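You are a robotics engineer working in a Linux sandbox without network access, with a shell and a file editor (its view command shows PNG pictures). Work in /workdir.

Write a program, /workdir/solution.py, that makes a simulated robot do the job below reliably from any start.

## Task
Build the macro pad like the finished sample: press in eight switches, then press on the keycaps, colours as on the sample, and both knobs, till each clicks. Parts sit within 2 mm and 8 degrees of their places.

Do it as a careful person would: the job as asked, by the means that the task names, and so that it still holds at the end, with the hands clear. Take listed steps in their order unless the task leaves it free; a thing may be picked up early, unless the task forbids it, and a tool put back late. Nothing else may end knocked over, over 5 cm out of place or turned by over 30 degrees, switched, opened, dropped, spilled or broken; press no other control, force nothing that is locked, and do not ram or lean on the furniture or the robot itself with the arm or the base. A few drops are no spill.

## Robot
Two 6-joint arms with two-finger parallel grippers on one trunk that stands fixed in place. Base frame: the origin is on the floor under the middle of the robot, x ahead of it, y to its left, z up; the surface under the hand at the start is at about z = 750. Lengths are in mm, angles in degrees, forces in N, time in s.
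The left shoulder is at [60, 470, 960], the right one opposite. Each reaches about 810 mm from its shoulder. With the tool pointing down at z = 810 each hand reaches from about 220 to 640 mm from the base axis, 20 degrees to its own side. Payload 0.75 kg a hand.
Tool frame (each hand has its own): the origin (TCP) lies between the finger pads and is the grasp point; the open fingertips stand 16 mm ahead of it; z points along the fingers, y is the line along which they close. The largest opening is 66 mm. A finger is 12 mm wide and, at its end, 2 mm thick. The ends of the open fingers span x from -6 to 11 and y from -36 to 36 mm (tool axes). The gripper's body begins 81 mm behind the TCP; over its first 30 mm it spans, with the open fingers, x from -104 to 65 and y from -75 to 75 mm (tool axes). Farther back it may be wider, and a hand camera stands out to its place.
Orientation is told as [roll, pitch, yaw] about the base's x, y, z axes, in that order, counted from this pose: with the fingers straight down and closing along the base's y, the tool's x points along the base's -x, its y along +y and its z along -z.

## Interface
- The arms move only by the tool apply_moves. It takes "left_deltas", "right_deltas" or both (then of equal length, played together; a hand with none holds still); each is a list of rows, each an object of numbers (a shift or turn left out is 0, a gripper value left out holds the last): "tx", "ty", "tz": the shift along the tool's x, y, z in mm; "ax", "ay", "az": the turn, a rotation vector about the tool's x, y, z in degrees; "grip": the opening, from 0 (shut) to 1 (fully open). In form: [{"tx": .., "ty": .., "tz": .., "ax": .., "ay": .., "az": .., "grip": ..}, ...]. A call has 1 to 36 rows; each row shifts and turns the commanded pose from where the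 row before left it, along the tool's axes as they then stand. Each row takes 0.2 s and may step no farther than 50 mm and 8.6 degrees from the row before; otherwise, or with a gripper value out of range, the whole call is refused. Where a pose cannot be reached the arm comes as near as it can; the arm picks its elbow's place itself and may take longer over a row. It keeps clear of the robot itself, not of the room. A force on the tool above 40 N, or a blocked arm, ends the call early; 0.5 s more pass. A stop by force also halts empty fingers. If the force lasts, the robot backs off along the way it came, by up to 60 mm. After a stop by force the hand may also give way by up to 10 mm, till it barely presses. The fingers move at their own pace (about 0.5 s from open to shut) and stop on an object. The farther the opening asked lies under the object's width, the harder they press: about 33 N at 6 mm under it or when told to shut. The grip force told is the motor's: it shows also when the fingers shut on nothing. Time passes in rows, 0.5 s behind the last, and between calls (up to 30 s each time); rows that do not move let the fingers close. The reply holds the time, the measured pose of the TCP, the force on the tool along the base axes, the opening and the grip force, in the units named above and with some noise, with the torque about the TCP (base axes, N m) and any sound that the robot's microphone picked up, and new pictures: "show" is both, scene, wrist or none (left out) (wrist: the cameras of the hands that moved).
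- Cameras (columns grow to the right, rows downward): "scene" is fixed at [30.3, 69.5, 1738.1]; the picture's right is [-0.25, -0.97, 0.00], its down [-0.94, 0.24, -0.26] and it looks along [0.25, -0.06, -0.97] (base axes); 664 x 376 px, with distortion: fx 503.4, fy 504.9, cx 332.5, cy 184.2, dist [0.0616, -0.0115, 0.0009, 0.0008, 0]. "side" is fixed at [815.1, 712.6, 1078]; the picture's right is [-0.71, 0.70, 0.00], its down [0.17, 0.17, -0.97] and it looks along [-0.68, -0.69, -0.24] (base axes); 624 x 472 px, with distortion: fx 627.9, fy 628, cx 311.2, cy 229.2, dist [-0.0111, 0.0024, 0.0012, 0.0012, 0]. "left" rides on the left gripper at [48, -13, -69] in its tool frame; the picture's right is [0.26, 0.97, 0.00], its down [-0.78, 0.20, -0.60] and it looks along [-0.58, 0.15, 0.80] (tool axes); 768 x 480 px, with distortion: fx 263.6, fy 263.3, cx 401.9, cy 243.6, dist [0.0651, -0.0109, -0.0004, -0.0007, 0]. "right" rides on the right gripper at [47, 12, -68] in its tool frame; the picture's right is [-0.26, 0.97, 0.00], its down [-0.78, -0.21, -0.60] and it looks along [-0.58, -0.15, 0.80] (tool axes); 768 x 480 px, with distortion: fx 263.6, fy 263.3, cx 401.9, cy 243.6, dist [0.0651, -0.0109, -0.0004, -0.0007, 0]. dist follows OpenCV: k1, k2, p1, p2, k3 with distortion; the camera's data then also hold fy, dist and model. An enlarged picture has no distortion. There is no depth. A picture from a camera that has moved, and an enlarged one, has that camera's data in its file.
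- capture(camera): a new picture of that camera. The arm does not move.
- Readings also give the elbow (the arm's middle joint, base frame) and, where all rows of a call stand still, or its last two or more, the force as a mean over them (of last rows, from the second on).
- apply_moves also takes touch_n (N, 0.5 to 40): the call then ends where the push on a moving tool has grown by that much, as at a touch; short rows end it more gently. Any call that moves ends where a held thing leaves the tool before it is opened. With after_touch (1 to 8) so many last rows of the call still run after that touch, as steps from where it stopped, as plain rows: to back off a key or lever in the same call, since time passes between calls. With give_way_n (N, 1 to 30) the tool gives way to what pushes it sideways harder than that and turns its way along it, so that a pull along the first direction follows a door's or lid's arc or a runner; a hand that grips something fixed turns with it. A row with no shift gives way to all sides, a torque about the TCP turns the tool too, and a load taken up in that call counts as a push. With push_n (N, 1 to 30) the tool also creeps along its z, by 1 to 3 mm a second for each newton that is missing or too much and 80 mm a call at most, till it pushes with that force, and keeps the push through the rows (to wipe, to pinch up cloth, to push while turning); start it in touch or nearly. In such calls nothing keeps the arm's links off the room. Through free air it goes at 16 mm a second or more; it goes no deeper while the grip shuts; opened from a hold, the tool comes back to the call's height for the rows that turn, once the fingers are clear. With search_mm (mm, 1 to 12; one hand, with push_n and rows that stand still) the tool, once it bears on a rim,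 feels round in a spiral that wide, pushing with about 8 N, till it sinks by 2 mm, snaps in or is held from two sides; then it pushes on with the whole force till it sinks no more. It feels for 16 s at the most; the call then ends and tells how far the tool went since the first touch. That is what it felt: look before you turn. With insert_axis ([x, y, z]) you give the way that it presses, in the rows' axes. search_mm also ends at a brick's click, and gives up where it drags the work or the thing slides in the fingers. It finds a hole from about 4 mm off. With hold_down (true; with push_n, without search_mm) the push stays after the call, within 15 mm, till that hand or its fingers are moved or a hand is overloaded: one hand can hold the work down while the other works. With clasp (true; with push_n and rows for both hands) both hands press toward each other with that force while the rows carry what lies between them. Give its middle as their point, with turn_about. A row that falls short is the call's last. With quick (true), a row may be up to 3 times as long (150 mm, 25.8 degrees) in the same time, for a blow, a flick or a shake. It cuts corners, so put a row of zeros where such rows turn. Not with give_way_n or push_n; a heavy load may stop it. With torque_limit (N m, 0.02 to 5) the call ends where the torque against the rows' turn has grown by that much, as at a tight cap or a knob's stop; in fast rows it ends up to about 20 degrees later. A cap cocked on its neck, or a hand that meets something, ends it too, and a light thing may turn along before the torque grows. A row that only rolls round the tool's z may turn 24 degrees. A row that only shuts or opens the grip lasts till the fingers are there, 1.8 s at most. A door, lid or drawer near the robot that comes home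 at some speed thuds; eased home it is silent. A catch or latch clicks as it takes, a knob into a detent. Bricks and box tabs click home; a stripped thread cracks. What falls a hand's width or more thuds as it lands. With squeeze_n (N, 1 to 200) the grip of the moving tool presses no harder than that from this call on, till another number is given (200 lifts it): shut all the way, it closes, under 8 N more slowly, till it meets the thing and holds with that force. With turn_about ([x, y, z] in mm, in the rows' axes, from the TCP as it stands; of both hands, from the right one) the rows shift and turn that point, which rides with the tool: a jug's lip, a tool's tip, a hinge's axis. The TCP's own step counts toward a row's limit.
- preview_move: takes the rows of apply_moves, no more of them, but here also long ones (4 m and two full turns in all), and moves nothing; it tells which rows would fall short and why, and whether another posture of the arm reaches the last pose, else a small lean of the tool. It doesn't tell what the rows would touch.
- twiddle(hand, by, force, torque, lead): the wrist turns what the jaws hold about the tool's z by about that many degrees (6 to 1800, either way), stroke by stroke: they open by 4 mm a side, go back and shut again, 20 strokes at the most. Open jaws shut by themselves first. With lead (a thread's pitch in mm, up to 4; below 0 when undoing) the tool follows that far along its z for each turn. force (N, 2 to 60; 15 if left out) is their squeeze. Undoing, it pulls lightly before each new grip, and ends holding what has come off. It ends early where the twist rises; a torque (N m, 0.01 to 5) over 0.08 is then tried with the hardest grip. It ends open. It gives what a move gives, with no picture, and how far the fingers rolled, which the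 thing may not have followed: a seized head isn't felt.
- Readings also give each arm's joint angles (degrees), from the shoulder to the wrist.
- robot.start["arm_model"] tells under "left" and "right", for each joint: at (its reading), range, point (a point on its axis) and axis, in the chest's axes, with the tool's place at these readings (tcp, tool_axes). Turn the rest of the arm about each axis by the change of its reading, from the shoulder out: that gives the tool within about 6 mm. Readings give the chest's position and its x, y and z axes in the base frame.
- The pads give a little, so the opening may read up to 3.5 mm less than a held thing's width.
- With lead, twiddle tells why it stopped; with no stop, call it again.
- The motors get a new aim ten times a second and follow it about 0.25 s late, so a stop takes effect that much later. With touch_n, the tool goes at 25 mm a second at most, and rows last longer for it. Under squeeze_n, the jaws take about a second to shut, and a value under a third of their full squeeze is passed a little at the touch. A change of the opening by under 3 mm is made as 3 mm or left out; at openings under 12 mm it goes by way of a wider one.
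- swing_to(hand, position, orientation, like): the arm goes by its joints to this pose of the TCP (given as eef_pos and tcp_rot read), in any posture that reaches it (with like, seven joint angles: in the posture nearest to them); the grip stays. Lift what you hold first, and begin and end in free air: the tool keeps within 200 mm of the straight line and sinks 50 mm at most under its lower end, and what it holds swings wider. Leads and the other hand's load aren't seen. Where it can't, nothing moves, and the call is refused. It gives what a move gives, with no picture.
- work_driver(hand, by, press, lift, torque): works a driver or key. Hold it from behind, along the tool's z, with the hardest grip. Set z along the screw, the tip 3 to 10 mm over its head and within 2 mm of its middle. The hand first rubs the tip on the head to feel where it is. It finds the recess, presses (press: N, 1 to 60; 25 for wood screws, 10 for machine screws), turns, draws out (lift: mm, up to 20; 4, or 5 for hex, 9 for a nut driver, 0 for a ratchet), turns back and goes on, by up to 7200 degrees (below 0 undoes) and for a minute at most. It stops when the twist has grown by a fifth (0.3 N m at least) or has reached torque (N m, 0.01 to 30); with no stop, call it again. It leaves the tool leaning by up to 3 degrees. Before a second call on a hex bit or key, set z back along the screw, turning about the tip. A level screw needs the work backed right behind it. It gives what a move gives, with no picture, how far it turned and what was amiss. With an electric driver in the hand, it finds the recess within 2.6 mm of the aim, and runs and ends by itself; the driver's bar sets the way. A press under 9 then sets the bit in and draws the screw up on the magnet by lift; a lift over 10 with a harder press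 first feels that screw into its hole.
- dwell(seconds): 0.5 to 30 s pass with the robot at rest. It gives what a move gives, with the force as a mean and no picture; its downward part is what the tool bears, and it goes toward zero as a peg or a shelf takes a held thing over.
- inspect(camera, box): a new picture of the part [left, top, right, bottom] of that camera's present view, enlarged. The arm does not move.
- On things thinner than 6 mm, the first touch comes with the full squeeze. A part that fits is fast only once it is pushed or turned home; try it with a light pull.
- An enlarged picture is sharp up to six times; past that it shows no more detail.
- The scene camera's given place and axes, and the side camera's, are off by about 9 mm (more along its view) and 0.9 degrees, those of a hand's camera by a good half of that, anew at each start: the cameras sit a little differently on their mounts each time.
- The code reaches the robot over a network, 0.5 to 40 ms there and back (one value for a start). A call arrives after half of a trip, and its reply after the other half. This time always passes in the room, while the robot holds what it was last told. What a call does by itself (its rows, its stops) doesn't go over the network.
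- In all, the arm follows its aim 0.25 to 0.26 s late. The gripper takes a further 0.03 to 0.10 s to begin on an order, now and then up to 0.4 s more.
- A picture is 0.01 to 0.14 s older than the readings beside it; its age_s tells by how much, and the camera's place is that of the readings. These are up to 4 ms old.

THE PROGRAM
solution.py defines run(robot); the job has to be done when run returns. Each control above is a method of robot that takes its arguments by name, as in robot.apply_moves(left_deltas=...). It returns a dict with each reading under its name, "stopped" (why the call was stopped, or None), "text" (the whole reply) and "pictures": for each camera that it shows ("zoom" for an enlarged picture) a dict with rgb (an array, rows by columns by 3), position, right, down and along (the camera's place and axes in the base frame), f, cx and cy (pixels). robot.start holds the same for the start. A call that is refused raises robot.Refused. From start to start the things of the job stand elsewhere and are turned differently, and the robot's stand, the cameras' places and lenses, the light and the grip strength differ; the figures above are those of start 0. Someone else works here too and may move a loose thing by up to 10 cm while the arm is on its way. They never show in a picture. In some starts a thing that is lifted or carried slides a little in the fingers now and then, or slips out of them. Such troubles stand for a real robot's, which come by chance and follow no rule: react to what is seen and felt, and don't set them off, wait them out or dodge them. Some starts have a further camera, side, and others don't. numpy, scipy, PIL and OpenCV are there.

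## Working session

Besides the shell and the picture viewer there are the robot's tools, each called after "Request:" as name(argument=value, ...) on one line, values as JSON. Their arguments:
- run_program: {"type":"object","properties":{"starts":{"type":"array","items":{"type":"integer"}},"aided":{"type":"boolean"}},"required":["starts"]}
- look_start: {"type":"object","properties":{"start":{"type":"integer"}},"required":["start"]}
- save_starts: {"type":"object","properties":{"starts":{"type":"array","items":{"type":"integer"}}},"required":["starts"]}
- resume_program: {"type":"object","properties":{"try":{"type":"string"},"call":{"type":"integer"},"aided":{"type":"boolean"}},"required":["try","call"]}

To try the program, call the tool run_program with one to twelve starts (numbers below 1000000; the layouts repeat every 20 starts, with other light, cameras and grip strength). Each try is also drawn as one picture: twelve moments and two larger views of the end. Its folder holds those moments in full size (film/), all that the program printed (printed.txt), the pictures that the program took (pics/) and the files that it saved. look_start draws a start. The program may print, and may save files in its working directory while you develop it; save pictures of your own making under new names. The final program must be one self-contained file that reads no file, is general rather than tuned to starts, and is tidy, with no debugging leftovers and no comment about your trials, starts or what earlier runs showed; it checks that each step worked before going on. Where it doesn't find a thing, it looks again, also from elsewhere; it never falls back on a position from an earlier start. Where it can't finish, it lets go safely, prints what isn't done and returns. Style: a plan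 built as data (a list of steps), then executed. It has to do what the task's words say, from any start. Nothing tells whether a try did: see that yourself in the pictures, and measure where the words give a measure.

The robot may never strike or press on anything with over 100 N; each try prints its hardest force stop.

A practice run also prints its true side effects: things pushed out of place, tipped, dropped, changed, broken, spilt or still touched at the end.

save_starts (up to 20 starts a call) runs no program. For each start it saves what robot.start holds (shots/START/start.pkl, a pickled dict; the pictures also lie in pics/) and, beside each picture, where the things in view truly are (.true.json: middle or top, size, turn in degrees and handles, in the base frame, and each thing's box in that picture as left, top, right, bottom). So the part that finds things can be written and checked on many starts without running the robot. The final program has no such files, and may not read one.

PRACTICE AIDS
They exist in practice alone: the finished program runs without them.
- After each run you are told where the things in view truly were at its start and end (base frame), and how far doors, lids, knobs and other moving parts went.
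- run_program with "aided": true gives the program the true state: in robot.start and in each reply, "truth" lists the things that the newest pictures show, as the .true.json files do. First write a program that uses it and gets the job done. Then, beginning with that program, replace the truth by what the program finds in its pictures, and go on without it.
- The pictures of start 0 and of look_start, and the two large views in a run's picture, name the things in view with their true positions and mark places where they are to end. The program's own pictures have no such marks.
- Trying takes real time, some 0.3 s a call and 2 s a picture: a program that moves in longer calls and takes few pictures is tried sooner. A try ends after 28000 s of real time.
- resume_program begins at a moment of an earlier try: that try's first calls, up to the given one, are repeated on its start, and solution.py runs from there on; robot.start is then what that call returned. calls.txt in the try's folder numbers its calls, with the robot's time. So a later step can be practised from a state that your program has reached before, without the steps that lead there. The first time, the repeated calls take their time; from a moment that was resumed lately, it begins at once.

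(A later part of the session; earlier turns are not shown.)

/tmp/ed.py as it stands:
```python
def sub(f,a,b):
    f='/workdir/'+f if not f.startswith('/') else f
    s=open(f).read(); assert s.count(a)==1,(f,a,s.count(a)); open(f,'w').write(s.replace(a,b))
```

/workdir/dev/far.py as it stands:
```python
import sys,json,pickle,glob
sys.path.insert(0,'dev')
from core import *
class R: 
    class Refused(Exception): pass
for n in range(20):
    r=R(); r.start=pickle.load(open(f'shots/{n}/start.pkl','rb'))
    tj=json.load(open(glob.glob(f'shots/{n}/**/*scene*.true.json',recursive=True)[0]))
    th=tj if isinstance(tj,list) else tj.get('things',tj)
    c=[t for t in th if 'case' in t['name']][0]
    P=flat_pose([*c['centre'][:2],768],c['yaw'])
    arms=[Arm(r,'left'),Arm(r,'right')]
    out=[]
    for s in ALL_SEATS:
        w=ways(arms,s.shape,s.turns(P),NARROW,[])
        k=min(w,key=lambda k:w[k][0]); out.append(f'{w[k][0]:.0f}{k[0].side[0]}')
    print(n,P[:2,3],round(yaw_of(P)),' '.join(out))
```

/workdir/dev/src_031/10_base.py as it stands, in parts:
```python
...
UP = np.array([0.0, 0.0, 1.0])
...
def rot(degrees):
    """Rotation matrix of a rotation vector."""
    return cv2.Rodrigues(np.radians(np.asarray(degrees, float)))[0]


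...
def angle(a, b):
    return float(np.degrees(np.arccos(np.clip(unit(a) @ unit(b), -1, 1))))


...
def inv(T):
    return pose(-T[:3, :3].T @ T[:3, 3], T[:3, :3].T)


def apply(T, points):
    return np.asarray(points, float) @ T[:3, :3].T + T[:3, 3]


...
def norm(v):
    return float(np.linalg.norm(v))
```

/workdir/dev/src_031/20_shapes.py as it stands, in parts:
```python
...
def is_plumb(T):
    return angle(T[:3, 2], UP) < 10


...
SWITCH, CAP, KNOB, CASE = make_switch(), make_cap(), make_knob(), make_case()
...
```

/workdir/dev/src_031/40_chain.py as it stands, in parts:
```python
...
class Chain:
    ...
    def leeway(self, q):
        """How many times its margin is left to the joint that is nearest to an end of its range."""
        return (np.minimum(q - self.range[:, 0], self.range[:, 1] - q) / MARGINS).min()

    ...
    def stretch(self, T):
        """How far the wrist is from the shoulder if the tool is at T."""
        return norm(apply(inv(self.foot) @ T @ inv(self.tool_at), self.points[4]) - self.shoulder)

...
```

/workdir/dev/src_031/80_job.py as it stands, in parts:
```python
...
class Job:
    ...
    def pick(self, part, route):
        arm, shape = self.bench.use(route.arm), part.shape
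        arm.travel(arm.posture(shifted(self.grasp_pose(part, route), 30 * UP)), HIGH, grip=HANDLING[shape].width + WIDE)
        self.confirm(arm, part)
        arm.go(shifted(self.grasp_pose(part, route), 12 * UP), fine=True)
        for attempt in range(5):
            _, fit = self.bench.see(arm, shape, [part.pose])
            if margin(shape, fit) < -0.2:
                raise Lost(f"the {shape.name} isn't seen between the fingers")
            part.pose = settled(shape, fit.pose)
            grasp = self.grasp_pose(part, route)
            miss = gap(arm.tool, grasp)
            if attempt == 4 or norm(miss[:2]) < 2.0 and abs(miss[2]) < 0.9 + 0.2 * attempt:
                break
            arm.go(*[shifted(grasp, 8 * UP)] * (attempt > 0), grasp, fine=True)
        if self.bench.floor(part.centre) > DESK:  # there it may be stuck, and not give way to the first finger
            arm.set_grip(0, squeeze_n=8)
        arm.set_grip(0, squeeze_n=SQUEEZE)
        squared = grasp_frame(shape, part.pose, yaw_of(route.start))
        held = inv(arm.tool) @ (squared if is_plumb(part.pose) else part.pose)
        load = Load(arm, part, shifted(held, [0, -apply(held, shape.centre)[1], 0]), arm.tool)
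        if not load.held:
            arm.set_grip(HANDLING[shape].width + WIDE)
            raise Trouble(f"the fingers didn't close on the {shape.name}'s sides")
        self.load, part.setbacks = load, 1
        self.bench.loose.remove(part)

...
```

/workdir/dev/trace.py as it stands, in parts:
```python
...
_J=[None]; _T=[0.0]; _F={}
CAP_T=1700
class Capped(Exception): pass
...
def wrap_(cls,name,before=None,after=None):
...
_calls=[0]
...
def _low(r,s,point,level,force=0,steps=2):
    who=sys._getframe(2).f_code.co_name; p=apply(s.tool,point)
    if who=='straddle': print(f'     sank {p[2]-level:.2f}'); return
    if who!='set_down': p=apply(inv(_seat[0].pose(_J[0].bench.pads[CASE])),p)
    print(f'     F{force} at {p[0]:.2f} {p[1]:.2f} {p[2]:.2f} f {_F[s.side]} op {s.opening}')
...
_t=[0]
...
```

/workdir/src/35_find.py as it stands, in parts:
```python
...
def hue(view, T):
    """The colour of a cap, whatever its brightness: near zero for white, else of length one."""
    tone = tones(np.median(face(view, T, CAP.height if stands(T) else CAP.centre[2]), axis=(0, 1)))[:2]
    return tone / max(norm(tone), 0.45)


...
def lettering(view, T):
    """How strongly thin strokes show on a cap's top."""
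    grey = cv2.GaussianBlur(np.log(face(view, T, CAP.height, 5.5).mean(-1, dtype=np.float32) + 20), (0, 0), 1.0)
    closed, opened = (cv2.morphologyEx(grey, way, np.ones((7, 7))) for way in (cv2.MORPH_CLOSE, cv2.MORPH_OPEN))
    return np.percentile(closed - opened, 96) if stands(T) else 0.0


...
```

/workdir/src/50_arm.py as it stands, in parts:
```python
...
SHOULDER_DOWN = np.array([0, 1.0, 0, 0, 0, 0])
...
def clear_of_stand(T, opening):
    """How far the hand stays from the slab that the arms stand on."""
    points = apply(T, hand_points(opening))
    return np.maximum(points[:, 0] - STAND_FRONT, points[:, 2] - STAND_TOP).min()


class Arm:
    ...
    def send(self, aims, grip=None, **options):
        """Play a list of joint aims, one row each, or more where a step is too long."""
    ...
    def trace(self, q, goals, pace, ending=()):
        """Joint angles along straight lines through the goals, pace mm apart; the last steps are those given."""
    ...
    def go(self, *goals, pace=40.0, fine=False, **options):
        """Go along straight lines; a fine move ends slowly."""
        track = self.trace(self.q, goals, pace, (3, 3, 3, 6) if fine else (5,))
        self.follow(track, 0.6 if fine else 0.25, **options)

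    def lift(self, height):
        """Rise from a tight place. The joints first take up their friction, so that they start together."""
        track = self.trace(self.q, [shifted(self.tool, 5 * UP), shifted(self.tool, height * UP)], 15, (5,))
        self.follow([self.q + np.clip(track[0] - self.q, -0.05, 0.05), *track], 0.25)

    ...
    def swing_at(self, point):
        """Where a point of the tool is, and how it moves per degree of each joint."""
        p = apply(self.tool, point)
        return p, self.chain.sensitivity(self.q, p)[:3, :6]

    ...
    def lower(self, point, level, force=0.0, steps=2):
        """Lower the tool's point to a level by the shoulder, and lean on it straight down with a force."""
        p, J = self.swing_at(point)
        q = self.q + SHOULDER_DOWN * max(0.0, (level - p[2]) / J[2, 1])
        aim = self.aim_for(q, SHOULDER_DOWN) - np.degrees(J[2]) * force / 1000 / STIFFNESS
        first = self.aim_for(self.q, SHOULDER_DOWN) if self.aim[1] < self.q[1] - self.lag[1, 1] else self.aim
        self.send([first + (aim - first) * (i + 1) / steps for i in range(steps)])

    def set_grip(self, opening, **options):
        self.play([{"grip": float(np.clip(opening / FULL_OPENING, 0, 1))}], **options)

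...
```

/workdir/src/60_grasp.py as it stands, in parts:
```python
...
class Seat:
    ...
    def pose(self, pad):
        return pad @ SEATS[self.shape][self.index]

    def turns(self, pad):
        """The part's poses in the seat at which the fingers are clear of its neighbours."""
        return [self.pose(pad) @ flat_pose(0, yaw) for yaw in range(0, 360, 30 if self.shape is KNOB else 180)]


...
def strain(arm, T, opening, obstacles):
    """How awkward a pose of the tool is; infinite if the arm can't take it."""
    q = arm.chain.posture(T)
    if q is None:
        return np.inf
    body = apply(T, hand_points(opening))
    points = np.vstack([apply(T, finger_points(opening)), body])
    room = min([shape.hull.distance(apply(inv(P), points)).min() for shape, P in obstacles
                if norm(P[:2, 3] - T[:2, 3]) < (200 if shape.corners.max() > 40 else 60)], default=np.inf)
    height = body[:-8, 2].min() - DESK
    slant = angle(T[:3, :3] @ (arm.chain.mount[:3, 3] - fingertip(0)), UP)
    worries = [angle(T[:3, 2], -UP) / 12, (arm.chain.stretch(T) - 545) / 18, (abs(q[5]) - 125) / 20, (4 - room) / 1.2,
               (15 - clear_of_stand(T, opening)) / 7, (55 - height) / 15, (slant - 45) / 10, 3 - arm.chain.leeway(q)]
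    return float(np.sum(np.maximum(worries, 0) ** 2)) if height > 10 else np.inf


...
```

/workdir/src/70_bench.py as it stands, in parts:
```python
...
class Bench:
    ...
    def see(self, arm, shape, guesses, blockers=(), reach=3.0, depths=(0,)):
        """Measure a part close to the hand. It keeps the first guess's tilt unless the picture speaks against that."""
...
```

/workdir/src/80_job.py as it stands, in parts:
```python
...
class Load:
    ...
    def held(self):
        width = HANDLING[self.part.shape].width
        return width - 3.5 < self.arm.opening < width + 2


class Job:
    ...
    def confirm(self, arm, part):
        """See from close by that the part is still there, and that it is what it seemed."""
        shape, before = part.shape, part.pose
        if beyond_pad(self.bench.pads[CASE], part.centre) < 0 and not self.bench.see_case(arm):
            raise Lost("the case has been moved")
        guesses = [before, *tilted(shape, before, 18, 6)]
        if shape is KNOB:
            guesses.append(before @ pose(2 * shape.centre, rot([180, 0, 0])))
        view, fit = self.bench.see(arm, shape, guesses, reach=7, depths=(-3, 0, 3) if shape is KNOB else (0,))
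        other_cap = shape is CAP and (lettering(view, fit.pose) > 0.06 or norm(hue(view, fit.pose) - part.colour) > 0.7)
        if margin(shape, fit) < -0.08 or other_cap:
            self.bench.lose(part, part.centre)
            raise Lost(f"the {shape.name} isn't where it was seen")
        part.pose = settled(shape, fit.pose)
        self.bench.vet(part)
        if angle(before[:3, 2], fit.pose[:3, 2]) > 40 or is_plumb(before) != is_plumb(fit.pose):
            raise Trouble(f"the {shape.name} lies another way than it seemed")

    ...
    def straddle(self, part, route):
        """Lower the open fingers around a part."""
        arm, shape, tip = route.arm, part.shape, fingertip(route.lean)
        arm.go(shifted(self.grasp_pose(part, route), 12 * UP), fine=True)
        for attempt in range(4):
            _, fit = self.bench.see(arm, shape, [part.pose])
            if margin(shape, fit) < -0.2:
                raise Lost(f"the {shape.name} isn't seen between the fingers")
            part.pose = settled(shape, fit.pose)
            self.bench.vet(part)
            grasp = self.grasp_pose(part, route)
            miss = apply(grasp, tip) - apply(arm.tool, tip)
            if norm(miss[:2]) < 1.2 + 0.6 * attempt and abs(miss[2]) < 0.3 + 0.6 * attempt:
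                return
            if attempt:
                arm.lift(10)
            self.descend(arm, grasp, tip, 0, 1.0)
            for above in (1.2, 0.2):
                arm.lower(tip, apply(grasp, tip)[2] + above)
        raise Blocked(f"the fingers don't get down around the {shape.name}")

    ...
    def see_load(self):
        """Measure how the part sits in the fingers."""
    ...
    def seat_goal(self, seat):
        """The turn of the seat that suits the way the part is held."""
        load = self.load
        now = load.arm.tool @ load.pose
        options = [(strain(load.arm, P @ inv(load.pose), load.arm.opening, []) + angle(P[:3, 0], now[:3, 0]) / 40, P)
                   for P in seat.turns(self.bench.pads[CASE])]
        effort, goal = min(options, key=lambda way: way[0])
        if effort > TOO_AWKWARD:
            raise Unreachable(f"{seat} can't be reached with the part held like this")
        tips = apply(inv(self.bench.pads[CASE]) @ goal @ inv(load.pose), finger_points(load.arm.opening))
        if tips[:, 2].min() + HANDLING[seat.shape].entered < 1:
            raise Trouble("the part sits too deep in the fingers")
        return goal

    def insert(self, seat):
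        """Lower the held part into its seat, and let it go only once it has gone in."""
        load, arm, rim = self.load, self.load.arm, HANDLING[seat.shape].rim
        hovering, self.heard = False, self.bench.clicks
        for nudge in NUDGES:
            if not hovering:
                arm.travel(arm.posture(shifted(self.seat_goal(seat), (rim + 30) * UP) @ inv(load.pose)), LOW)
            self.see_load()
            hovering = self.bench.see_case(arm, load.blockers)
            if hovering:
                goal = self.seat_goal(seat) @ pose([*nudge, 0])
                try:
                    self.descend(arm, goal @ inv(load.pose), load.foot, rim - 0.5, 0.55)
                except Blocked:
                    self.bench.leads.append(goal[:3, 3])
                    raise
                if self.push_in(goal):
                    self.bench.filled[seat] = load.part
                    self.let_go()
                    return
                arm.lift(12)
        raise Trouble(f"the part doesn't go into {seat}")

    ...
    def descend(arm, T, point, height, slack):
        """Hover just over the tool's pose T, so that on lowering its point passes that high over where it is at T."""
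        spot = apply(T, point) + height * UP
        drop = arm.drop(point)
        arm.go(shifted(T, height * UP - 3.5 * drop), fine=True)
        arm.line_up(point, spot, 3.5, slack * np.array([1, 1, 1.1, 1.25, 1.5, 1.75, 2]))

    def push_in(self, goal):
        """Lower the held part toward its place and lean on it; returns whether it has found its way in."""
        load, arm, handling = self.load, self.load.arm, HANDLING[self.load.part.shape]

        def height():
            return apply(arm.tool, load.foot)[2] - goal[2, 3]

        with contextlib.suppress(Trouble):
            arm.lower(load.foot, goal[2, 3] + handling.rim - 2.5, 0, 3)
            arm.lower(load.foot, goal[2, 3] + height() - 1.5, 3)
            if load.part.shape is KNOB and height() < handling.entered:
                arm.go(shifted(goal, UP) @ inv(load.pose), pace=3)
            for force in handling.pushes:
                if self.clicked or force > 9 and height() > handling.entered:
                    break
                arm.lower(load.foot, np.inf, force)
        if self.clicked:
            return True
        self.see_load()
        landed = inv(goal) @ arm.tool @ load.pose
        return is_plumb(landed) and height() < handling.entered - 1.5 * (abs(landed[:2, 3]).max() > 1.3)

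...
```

View /workdir/dev/o.png

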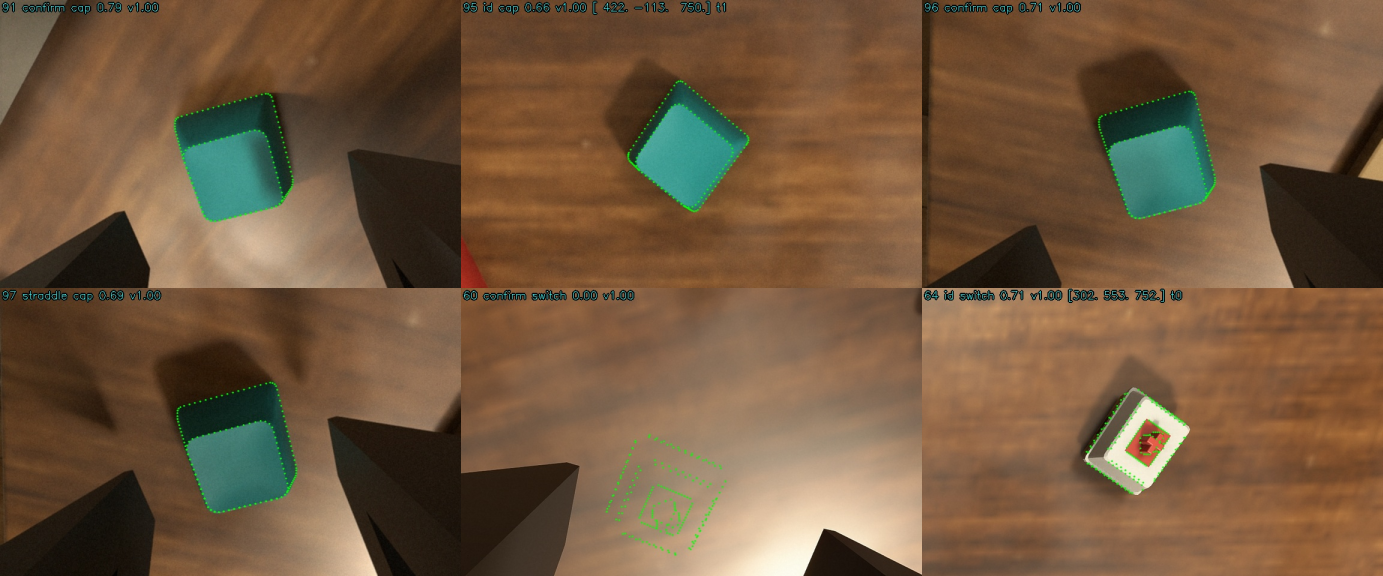

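```bash
cd /workdir && sed -n 60,222p src/35_find.py
```

```text
    """Refine a pad's fit, trying also one key's pitch to either side, where many of its edges match as well."""
    coarse = view.reduced(fit.pose[:3, 3], 2.0)
    starts = [fit.pose @ pose([shift, 0, 0]) for shift in (0, -PITCH, PITCH)]
    fit = max((refine(coarse, shape, T, T, information(10, 5), blockers) for T in starts), key=lambda f: f.score)
    return refine(view, shape, fit.pose, fit.pose, information(10, 5), blockers)


def tones(rgb):
    """Redness, blueness and brightness, on scales on which shading and wood grain are small."""
    r, g, b = np.moveaxis(np.log(np.asarray(rgb, np.float32) + 12), -1, 0)
    return np.stack([r - g, 0.7 * (b - g), 0.35 * np.maximum(r, g)], -1)


def spots(view, centre, half, level=DESK + 9):
    """Places where something of a part's size, and not dark, stands out from all around it; the clearest first."""
    top = Map(view, np.r_[centre[:2], level], half, 1.0)
    image = tones(top.rgb)
    sharp, smooth = cv2.GaussianBlur(image, (0, 0), 0.9), cv2.GaussianBlur(image, (0, 0), 2.4)
    contrasts = []
    for direction in np.radians(np.arange(0, 360, 36)):
        step = np.float32([[1, 0, 19 * np.cos(direction)], [0, 1, 19 * np.sin(direction)]])
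        difference = sharp - cv2.warpAffine(smooth, step, smooth.shape[1::-1], borderMode=cv2.BORDER_REPLICATE)
        contrasts.append(np.linalg.norm(difference, axis=-1))
    light = np.clip(1 + (sharp[..., 2] - np.median(sharp[top.valid, 2]) + 0.1) / 0.15, 0, 1)
    merit = top.mean(np.sort(contrasts, axis=0)[1:4].mean(0) * light, np.linalg.norm(top.offsets(7), axis=-1) < 7)
    merit = cv2.GaussianBlur(merit, (0, 0), 2.0)
    return [(top.points[cell], merit[cell]) for cell in top.peaks(merit, 0.09, 9)]


def upright(shape, point):
    """Poses of a part that stands with its middle at a point, at every turn that looks different."""
    return [flat_pose(point - shape.centre, yaw) for yaw in ([0] if shape is KNOB else [0, 30, 60])]


def tumbled(shape, view, point, floor):
    """Poses of a part that is seen at a point and lies on its side or upside down."""
    poses = []
    for tilt in RESTING_TILTS[shape]:
        period = 360 if tilt < 180 else 1 if shape is KNOB else 90
        for yaw in range(0, period, 15 if shape is KNOB else 30):
            R = rot([0, 0, yaw]) @ rot([tilt, 0, 0])
            height = ((shape.centre - shape.corners) @ R[2]).max()
            poses.append(pose(view.on_level(view.project(point), floor + height) - R @ shape.centre, R))
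    return poses


def tilted(shape, T, degrees, ways):
    """The pose tilted about the part's middle in so many directions."""
    turns = [rot([0, 0, yaw]) @ [degrees, 0, 0] for yaw in np.arange(ways) * 360 / ways]
    return [moved(T @ pose(shape.centre), np.r_[0, 0, 0, turn]) @ pose(-shape.centre) for turn in turns]


def fit_part(view, shape, guesses, blockers=(), reach=6.0, depths=(0,), slack=(2.0, 6.0)):
    """The best fit from several guesses, each tried at several depths. The slack is in height and in tilt."""
    centre = apply(guesses[0], shape.centre)
    coarse = view.reduced(centre, 3.0)
    held = information([10, 10, 0.5 * slack[0]], [0.5 * slack[1], 0.5 * slack[1], 15])
    loose = information([10, 10, 2 * slack[0]], [slack[1], slack[1], 15])
    fits = [locate(coarse, shape, shifted(guess, depth * unit(centre - view.eye)), held, blockers, reach, 2)
            for guess in guesses for depth in depths]
    starts = [fit.pose for fit in sorted(fits, key=lambda f: -f.score)[:3]]
    finer = view.reduced(centre, 6.0)
    fits = [refine(finer, shape, T, T, loose, blockers) for T in starts]
    best = max(fits, key=lambda f: f.score).pose
    top = apply(best, shape.height * UP)
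    for depth in (-3, -1.5, 1.5, 3):  # edges that lie close together are easily mixed up at a wrong depth
        T = shifted(best, depth * unit(top - view.eye))
        fits.append(refine(finer, shape, T, T, held, blockers, (3, 2)))
    starts = [fit.pose for fit in sorted(fits, key=lambda f: -f.score)[:3]]
    fit = max((refine(view, shape, T, T, loose, blockers) for T in starts), key=lambda f: f.score)
    if not stands(fit.pose):
        fit.score -= min(0.2, discord(view, shape, fit.pose))
    return fit


def tints(view, T, solid, grow, others=()):
    """The tones along a body's outline, drawn in or out by a factor, where the other bodies don't hide it."""
    middle, eye = solid.corners.mean(0), apply(inv(T), view.eye)
    points = middle + grow * (solid.outline(eye, 2.0)[:, :3] - middle)
    seen = ~np.any([np.zeros(len(points), bool)] + [other.hides(points, eye, 0) for other in others], axis=0)
    return tones(view.read(view.project(apply(T, points))[None], view.rgb)[0])[seen]


def discord(view, shape, T):
    """How badly the colours suit a fallen part, whose few edges are easily met by chance."""
    if shape is SWITCH:
        base, flange, top = shape.solids[:3]
        black, white = tints(view, T, base, 0.7, [flange, top]), tints(view, T, top, 0.75, [base, flange])
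        faults = [np.median(black[:, 2]) - 1.45] if len(black) > 5 else []
        if len(white) > 5:
            faults += [1.75 - np.percentile(white[:, 2], 75), norm(np.median(white[:, :2], axis=0)) - 0.17]
    else:
        inside, outside = tints(view, T, shape.hull, 0.6), tints(view, T, shape.hull, 1.4)
        own = np.r_[np.median(inside[:, :2], axis=0), np.percentile(inside[:, 2], 75)]
        contrast = np.percentile(np.linalg.norm(outside - own, axis=1), 30)
        faults = [own[1] + 0.42] if shape is KNOB else [2 * (0.15 - contrast), 1.8 - own[2] - 0.3 * norm(own[:2])]
    return np.maximum(faults, 0).sum()


def face(view, T, height, half=5.0):
    """The colours on a square in the middle of a part's top, 0.25 mm apart."""
    steps = np.arange(-half, half + 0.1, 0.25)
    points = np.stack(np.meshgrid(steps, steps, [height]), -1)[:, :, 0]
    return view.read(view.project(apply(T, points)), view.rgb)


def hue(view, T):
    """The colour of a cap, whatever its brightness: near zero for white, else of length one."""
    tone = tones(np.median(face(view, T, CAP.height if stands(T) else CAP.centre[2]), axis=(0, 1)))[:2]
    return tone / max(norm(tone), 0.45)


def hue_if_seen(view, T, blockers):
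    """A cap's hue; not a number if its top is hidden."""
    corners = apply(T, ring(5.0, 0, CAP.height, steps=1))
    hidden = view.covered(corners, blockers, 2).any() or not view.inside(view.project(corners)).all()
    return np.full(2, np.nan) if hidden else hue(view, T)


def lettering(view, T):
    """How strongly thin strokes show on a cap's top."""
    grey = cv2.GaussianBlur(np.log(face(view, T, CAP.height, 5.5).mean(-1, dtype=np.float32) + 20), (0, 0), 1.0)
    closed, opened = (cv2.morphologyEx(grey, way, np.ones((7, 7))) for way in (cv2.MORPH_CLOSE, cv2.MORPH_OPEN))
    return np.percentile(closed - opened, 96) if stands(T) else 0.0


def margin(shape, fit):
    """By how much a fit is better than those that other things get."""
    return fit.score - (SURE[shape] if stands(fit.pose) else SURE_FALLEN) - max(0.0, 0.75 - fit.visible)


def identify(view, point, floor, blockers, astray=(), reach=7.0):
    """The shape and the fit that best explain what is seen at a point. The shapes that are astray may have fallen."""
    def guesses(shape, lift):
        return upright(shape, view.on_level(view.project(point), floor + lift + shape.centre[2]))

    fits = {shape: fit_part(view, shape, guesses(shape, 2), blockers, reach, (-3, 3) if shape is KNOB else (0,))
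            for shape in SURE}
    if max(margin(*item) for item in fits.items()) < 0.06:
        for shape in [shape for shape in fits if fits[shape].score > 0.25]:
            leaning = [T for guess in guesses(shape, 4) for T in tilted(shape, guess, 22, 6)]
            other = fit_part(view, shape, leaning, blockers, reach, slack=(2, 12))
            fits[shape] = max(fits[shape], other, key=lambda fit: fit.score)
    found = list(fits.items())
    if max(margin(*item) for item in found) < 0.12:
        found += [(shape, fit_part(view, shape, tumbled(shape, view, point, floor), blockers, reach + 1, slack=(2, 8)))
                  for shape in astray]
    return max(found, key=lambda item: margin(*item))


def oddness(top, radius):
    """For each cell of a map, how much the colour within the radius differs from the prevailing one."""
    tone = cv2.GaussianBlur(tones(top.rgb)[..., :2], (0, 0), 0.5 * radius * top.scale)
    return np.linalg.norm(tone - np.median(tone[top.valid], axis=0), axis=-1)


def roughness(top, radius):
    """For each cell of a map, how much the most striking feature within the radius stands out."""
    image = cv2.GaussianBlur(tones(top.rgb), (0, 0), 1.5 * top.scale)
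    detail = np.linalg.norm(image - cv2.GaussianBlur(image, (0, 0), 6 * top.scale), axis=-1)
    dark = image[..., 2] < np.median(image[top.valid, 2]) - 0.25
    detail[dark | ~top.valid] = 1
    return cv2.dilate(detail, (np.linalg.norm(top.offsets(radius), axis=-1) <= radius).astype(np.uint8))
```

```bash
cd /workdir && cat > /tmp/l.py <<'E'
import sys; sys.path.insert(0,'dev')
from core import *
import os
print(os.path.exists('runs/032_start66/s091.pkl'))
im=cv2.imread('runs/032_start66/s091.jpg'); print(im.shape)
E
python3 /tmp/l.py; grep -c "isn't where it was seen" runs/03[01]*/log.txt; grep -B1 "cap isn't where it was seen" runs/0[23]*/log.txt | grep confirm | cut -c1-150
```

```text
False
(480, 768, 3)
runs/030_start13/log.txt:0
runs/030_start3/log.txt:0
runs/030_start5/log.txt:0
runs/031_start41/log.txt:0
runs/031_start43/log.txt:1
runs/031_start45/log.txt:0
runs/031_start46/log.txt:8
runs/031_start48/log.txt:0
runs/031_start49/log.txt:0
runs/031_start50/log.txt:0
runs/031_start52/log.txt:0
runs/031_start53/log.txt:0
runs/031_start54/log.txt:1
runs/024_start0/log.txt-  snap 48 confirm cap 0.85 v0.59 [363.5 214.  750.2] yaw 19 tilt 1 moved [-0.4 -0.5 -1.8 -0.5  1.1 -0.2] t 190.6
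runs/031_start46/log.txt-  snap 308 confirm cap 0.11 v1.00 [349.2  88.9 751.9] yaw 58 tilt 22 moved [-3.9  6.5 -1.  10.2 17.3 -4.4] t 1059.2
runs/031_start46/log.txt-  snap 372 confirm cap 0.45 v1.00 [330.2  41.1 760.7] yaw 10 tilt 33 moved [-1.1 -0.7  2.  -1.9  0.4 -1.1] t 1188.4
runs/031_start46/log.txt-  snap 433 confirm cap 0.19 v1.00 [436.8 133.6 772.4] yaw 18 tilt 26 moved [  4.4  -5.5   0.2 -17.  -19.7   5.1] t 1279.4
runs/031_start46/log.txt-  snap 434 confirm cap 0.27 v0.81 [376.8 177.  780.5] yaw 33 tilt 16 moved [ 11.3  -3.7   6.2 -10.3  12.7  23.5] t 1288.9
runs/031_start46/log.txt-  snap 435 confirm cap 0.63 v1.00 [416.8 192.6 773.7] yaw 32 tilt 2 moved [-5.2  0.8  0.3  1.3  1.7 21.1] t 1296.9
runs/031_start46/log.txt-  snap 442 confirm cap 0.71 v1.00 [401.3 181.8 773.7] yaw 31 tilt 2 moved [ 0.4  0.5  0.4 -0.2 -1.6 -0. ] t 1336.0
runs/031_start46/log.txt-  snap 443 confirm cap 0.42 v1.00 [330.7  41.4 760.2] yaw 10 tilt 33 moved [-0.4 -0.6  1.3 -0.5 -0.4 -0.9] t 1344.1
runs/032_start66/log.txt-  snap 91 confirm cap 0.79 v1.00 [ 420.9 -113.3  749.2] yaw 53 tilt 2 moved [-1.2  1.3 -1.  -1.6 -0.5 -0. ] t 531.6
```

```bash
cd /workdir && cat dev/ed.py && cat > /tmp/e.py <<'E'
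from ed import sub
sub('src/50_arm.py','''    def set_grip(self, opening, **options):''','''    def sink(self, point, level):
        """Lower the tool's point to about a level in free air, in small steps, as the shoulder's friction varies."""
        self.lower(point, level + 2.5)
        for _ in range(7):
            p, J = self.swing_at(point)
            if p[2] < level + 0.7:
                break
            self.send([self.aim + SHOULDER_DOWN * min(p[2] - level, 1.5) / -J[2, 1]])

    def set_grip(self, opening, **options):''')
sub('src/80_job.py','''        for attempt in range(4):
            _, fit = self.bench.see(arm, shape, [part.pose])''','''        for attempt in range(5):
            _, fit = self.bench.see(arm, shape, [part.pose])''')
sub('src/80_job.py','''            if norm(miss[:2]) < 1.2 + 0.6 * attempt and abs(miss[2]) < 0.3 + 0.6 * attempt:
                return
            if attempt:
                arm.lift(10)
            self.descend(arm, grasp, tip, 0, 1.0)
            for above in (1.2, 0.2):
                arm.lower(tip, apply(grasp, tip)[2] + above)
''','''            if norm(miss[:2]) < 1.8 + 0.3 * attempt and abs(miss[2] - 0.2) < 1.0 + 0.2 * attempt:
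                return
            if attempt:
                arm.lift(10)
            self.descend(arm, grasp, tip, 0, 1.2)
            arm.sink(tip, apply(grasp, tip)[2])
''')
sub('src/80_job.py','''        other_cap = shape is CAP and (lettering(view, fit.pose) > 0.06 or norm(hue(view, fit.pose) - part.colour) > 0.7)
''','''        lettered = part.setbacks < 2 and lettering(view, fit.pose) > 0.06  # a finger's shadow may look like a stroke
        other_cap = shape is CAP and (lettered or norm(hue(view, fit.pose) - part.colour) > 0.7)
''')
sub('src/80_job.py','''        self.see_load()
        landed = inv(goal) @ arm.tool @ load.pose
        return is_plumb(landed) and height() < handling.entered - 1.5 * (abs(landed[:2, 3]).max() > 1.3)
''','''        felt = apply(inv(goal) @ arm.tool, load.foot)
        self.see_load()
        seen = inv(goal) @ arm.tool @ load.pose
        highest = handling.entered - 1.5 * (abs(felt[:2]).max() > 1.3)
        return load.part.shape is not CAP and is_plumb(seen) and max(felt[2], seen[2, 3] - 1.2) < highest
''')
sub('src/80_job.py','''        """Lower the held part toward its place and lean on it; returns whether it has found its way in."""''',
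'''        """Lower the held part and lean on it; returns whether it can be let go. A cap has to click for that."""''')
sub('src/80_job.py','''slack * np.array([1, 1, 1.1, 1.25, 1.5, 1.75, 2]))''','''slack * np.r_[1, np.linspace(1, 3, 11)])''')
sub('src/80_job.py','''        """The turn of the seat that suits the way the part is held."""
        load = self.load
        now = load.arm.tool @ load.pose
        options = [(strain(load.arm, P @ inv(load.pose), load.arm.opening, []) + angle(P[:3, 0], now[:3, 0]) / 40, P)
                   for P in seat.turns(self.bench.pads[CASE])]
''','''        """The turn of the seat that suits the way the part is held, a little tilted if the reach demands it."""
        load, options = self.load, []
        now = load.arm.tool @ load.pose
        for square, tilt in itertools.product(seat.turns(self.bench.pads[CASE]), (0, -3, 3)):
            P = square @ pose(0, rot(tilt * load.pose[1, :3]))
            effort = strain(load.arm, P @ inv(load.pose), load.arm.opening, []) + 3 * abs(tilt)
            options.append((effort + angle(P[:3, 0], now[:3, 0]) / 40, P))
''')
sub('src/60_grasp.py','''    worries = [angle(T[:3, 2], -UP) / 12, (arm.chain.stretch(T) - 545) / 18, (abs(q[5]) - 125) / 20, (4 - room) / 1.2,
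               (15 - clear_of_stand(T, opening)) / 7, (55 - height) / 15, (slant - 45) / 10, 3 - arm.chain.leeway(q)]
''','''    stretch = arm.chain.stretch(T)
    worries = [angle(T[:3, 2], -UP) / 12, (stretch - 545) / 18, (stretch - 576) / 6, (abs(q[5]) - 125) / 20,
               (4 - room) / 1.2, (15 - clear_of_stand(T, opening)) / 7, (55 - height) / 15, (slant - 45) / 10,
               3 - arm.chain.leeway(q)]
''')
sub('dev/trace.py','''    if who=='straddle': print(f'     sank {p[2]-level:.2f}'); return
''','''    if who=='sink': return
''')
sub('dev/trace.py','''_t=[0]
''','''_t=[0]
wrap_(Arm,'sink',before=lambda s,*a:_t.__setitem__(0,_calls[0]),after=lambda r,s,point,level:print(f'     sank {apply(s.tool,point)[2]-level:.2f} in {_calls[0]-_t[0]}'))
''')
sub('dev/trace.py','CAP_T=1700','CAP_T=2200')
E
PYTHONPATH=dev python3 /tmp/e.py && python3 dev/build.py dev/dbg.py dev/trace.py && awk 'length>120' src/*.py; python3 dev/far.py | sed -n '2p;4p;12p'
```

```text
def sub(f,a,b):
    f='/workdir/'+f if not f.startswith('/') else f
    s=open(f).read(); assert s.count(a)==1,(f,a,s.count(a)); open(f,'w').write(s.replace(a,b))
1 [505.  42.] -92 0l 1l 2l 3l 5l 6l 8l 12l 0l 1l 2l 3l 5l 6l 8l 11l 4r 8r
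3 [501.  86.] -90 0l 0l 0l 1l 1l 2l 3l 5l 0l 0l 0l 1l 1l 2l 3l 5l 2l 4l
11 [453.  10.] -83 0l 0l 1l 2r 2l 2l 4l 5l 0l 0l 2l 2r 2l 2l 4l 5l 0r 2r
```

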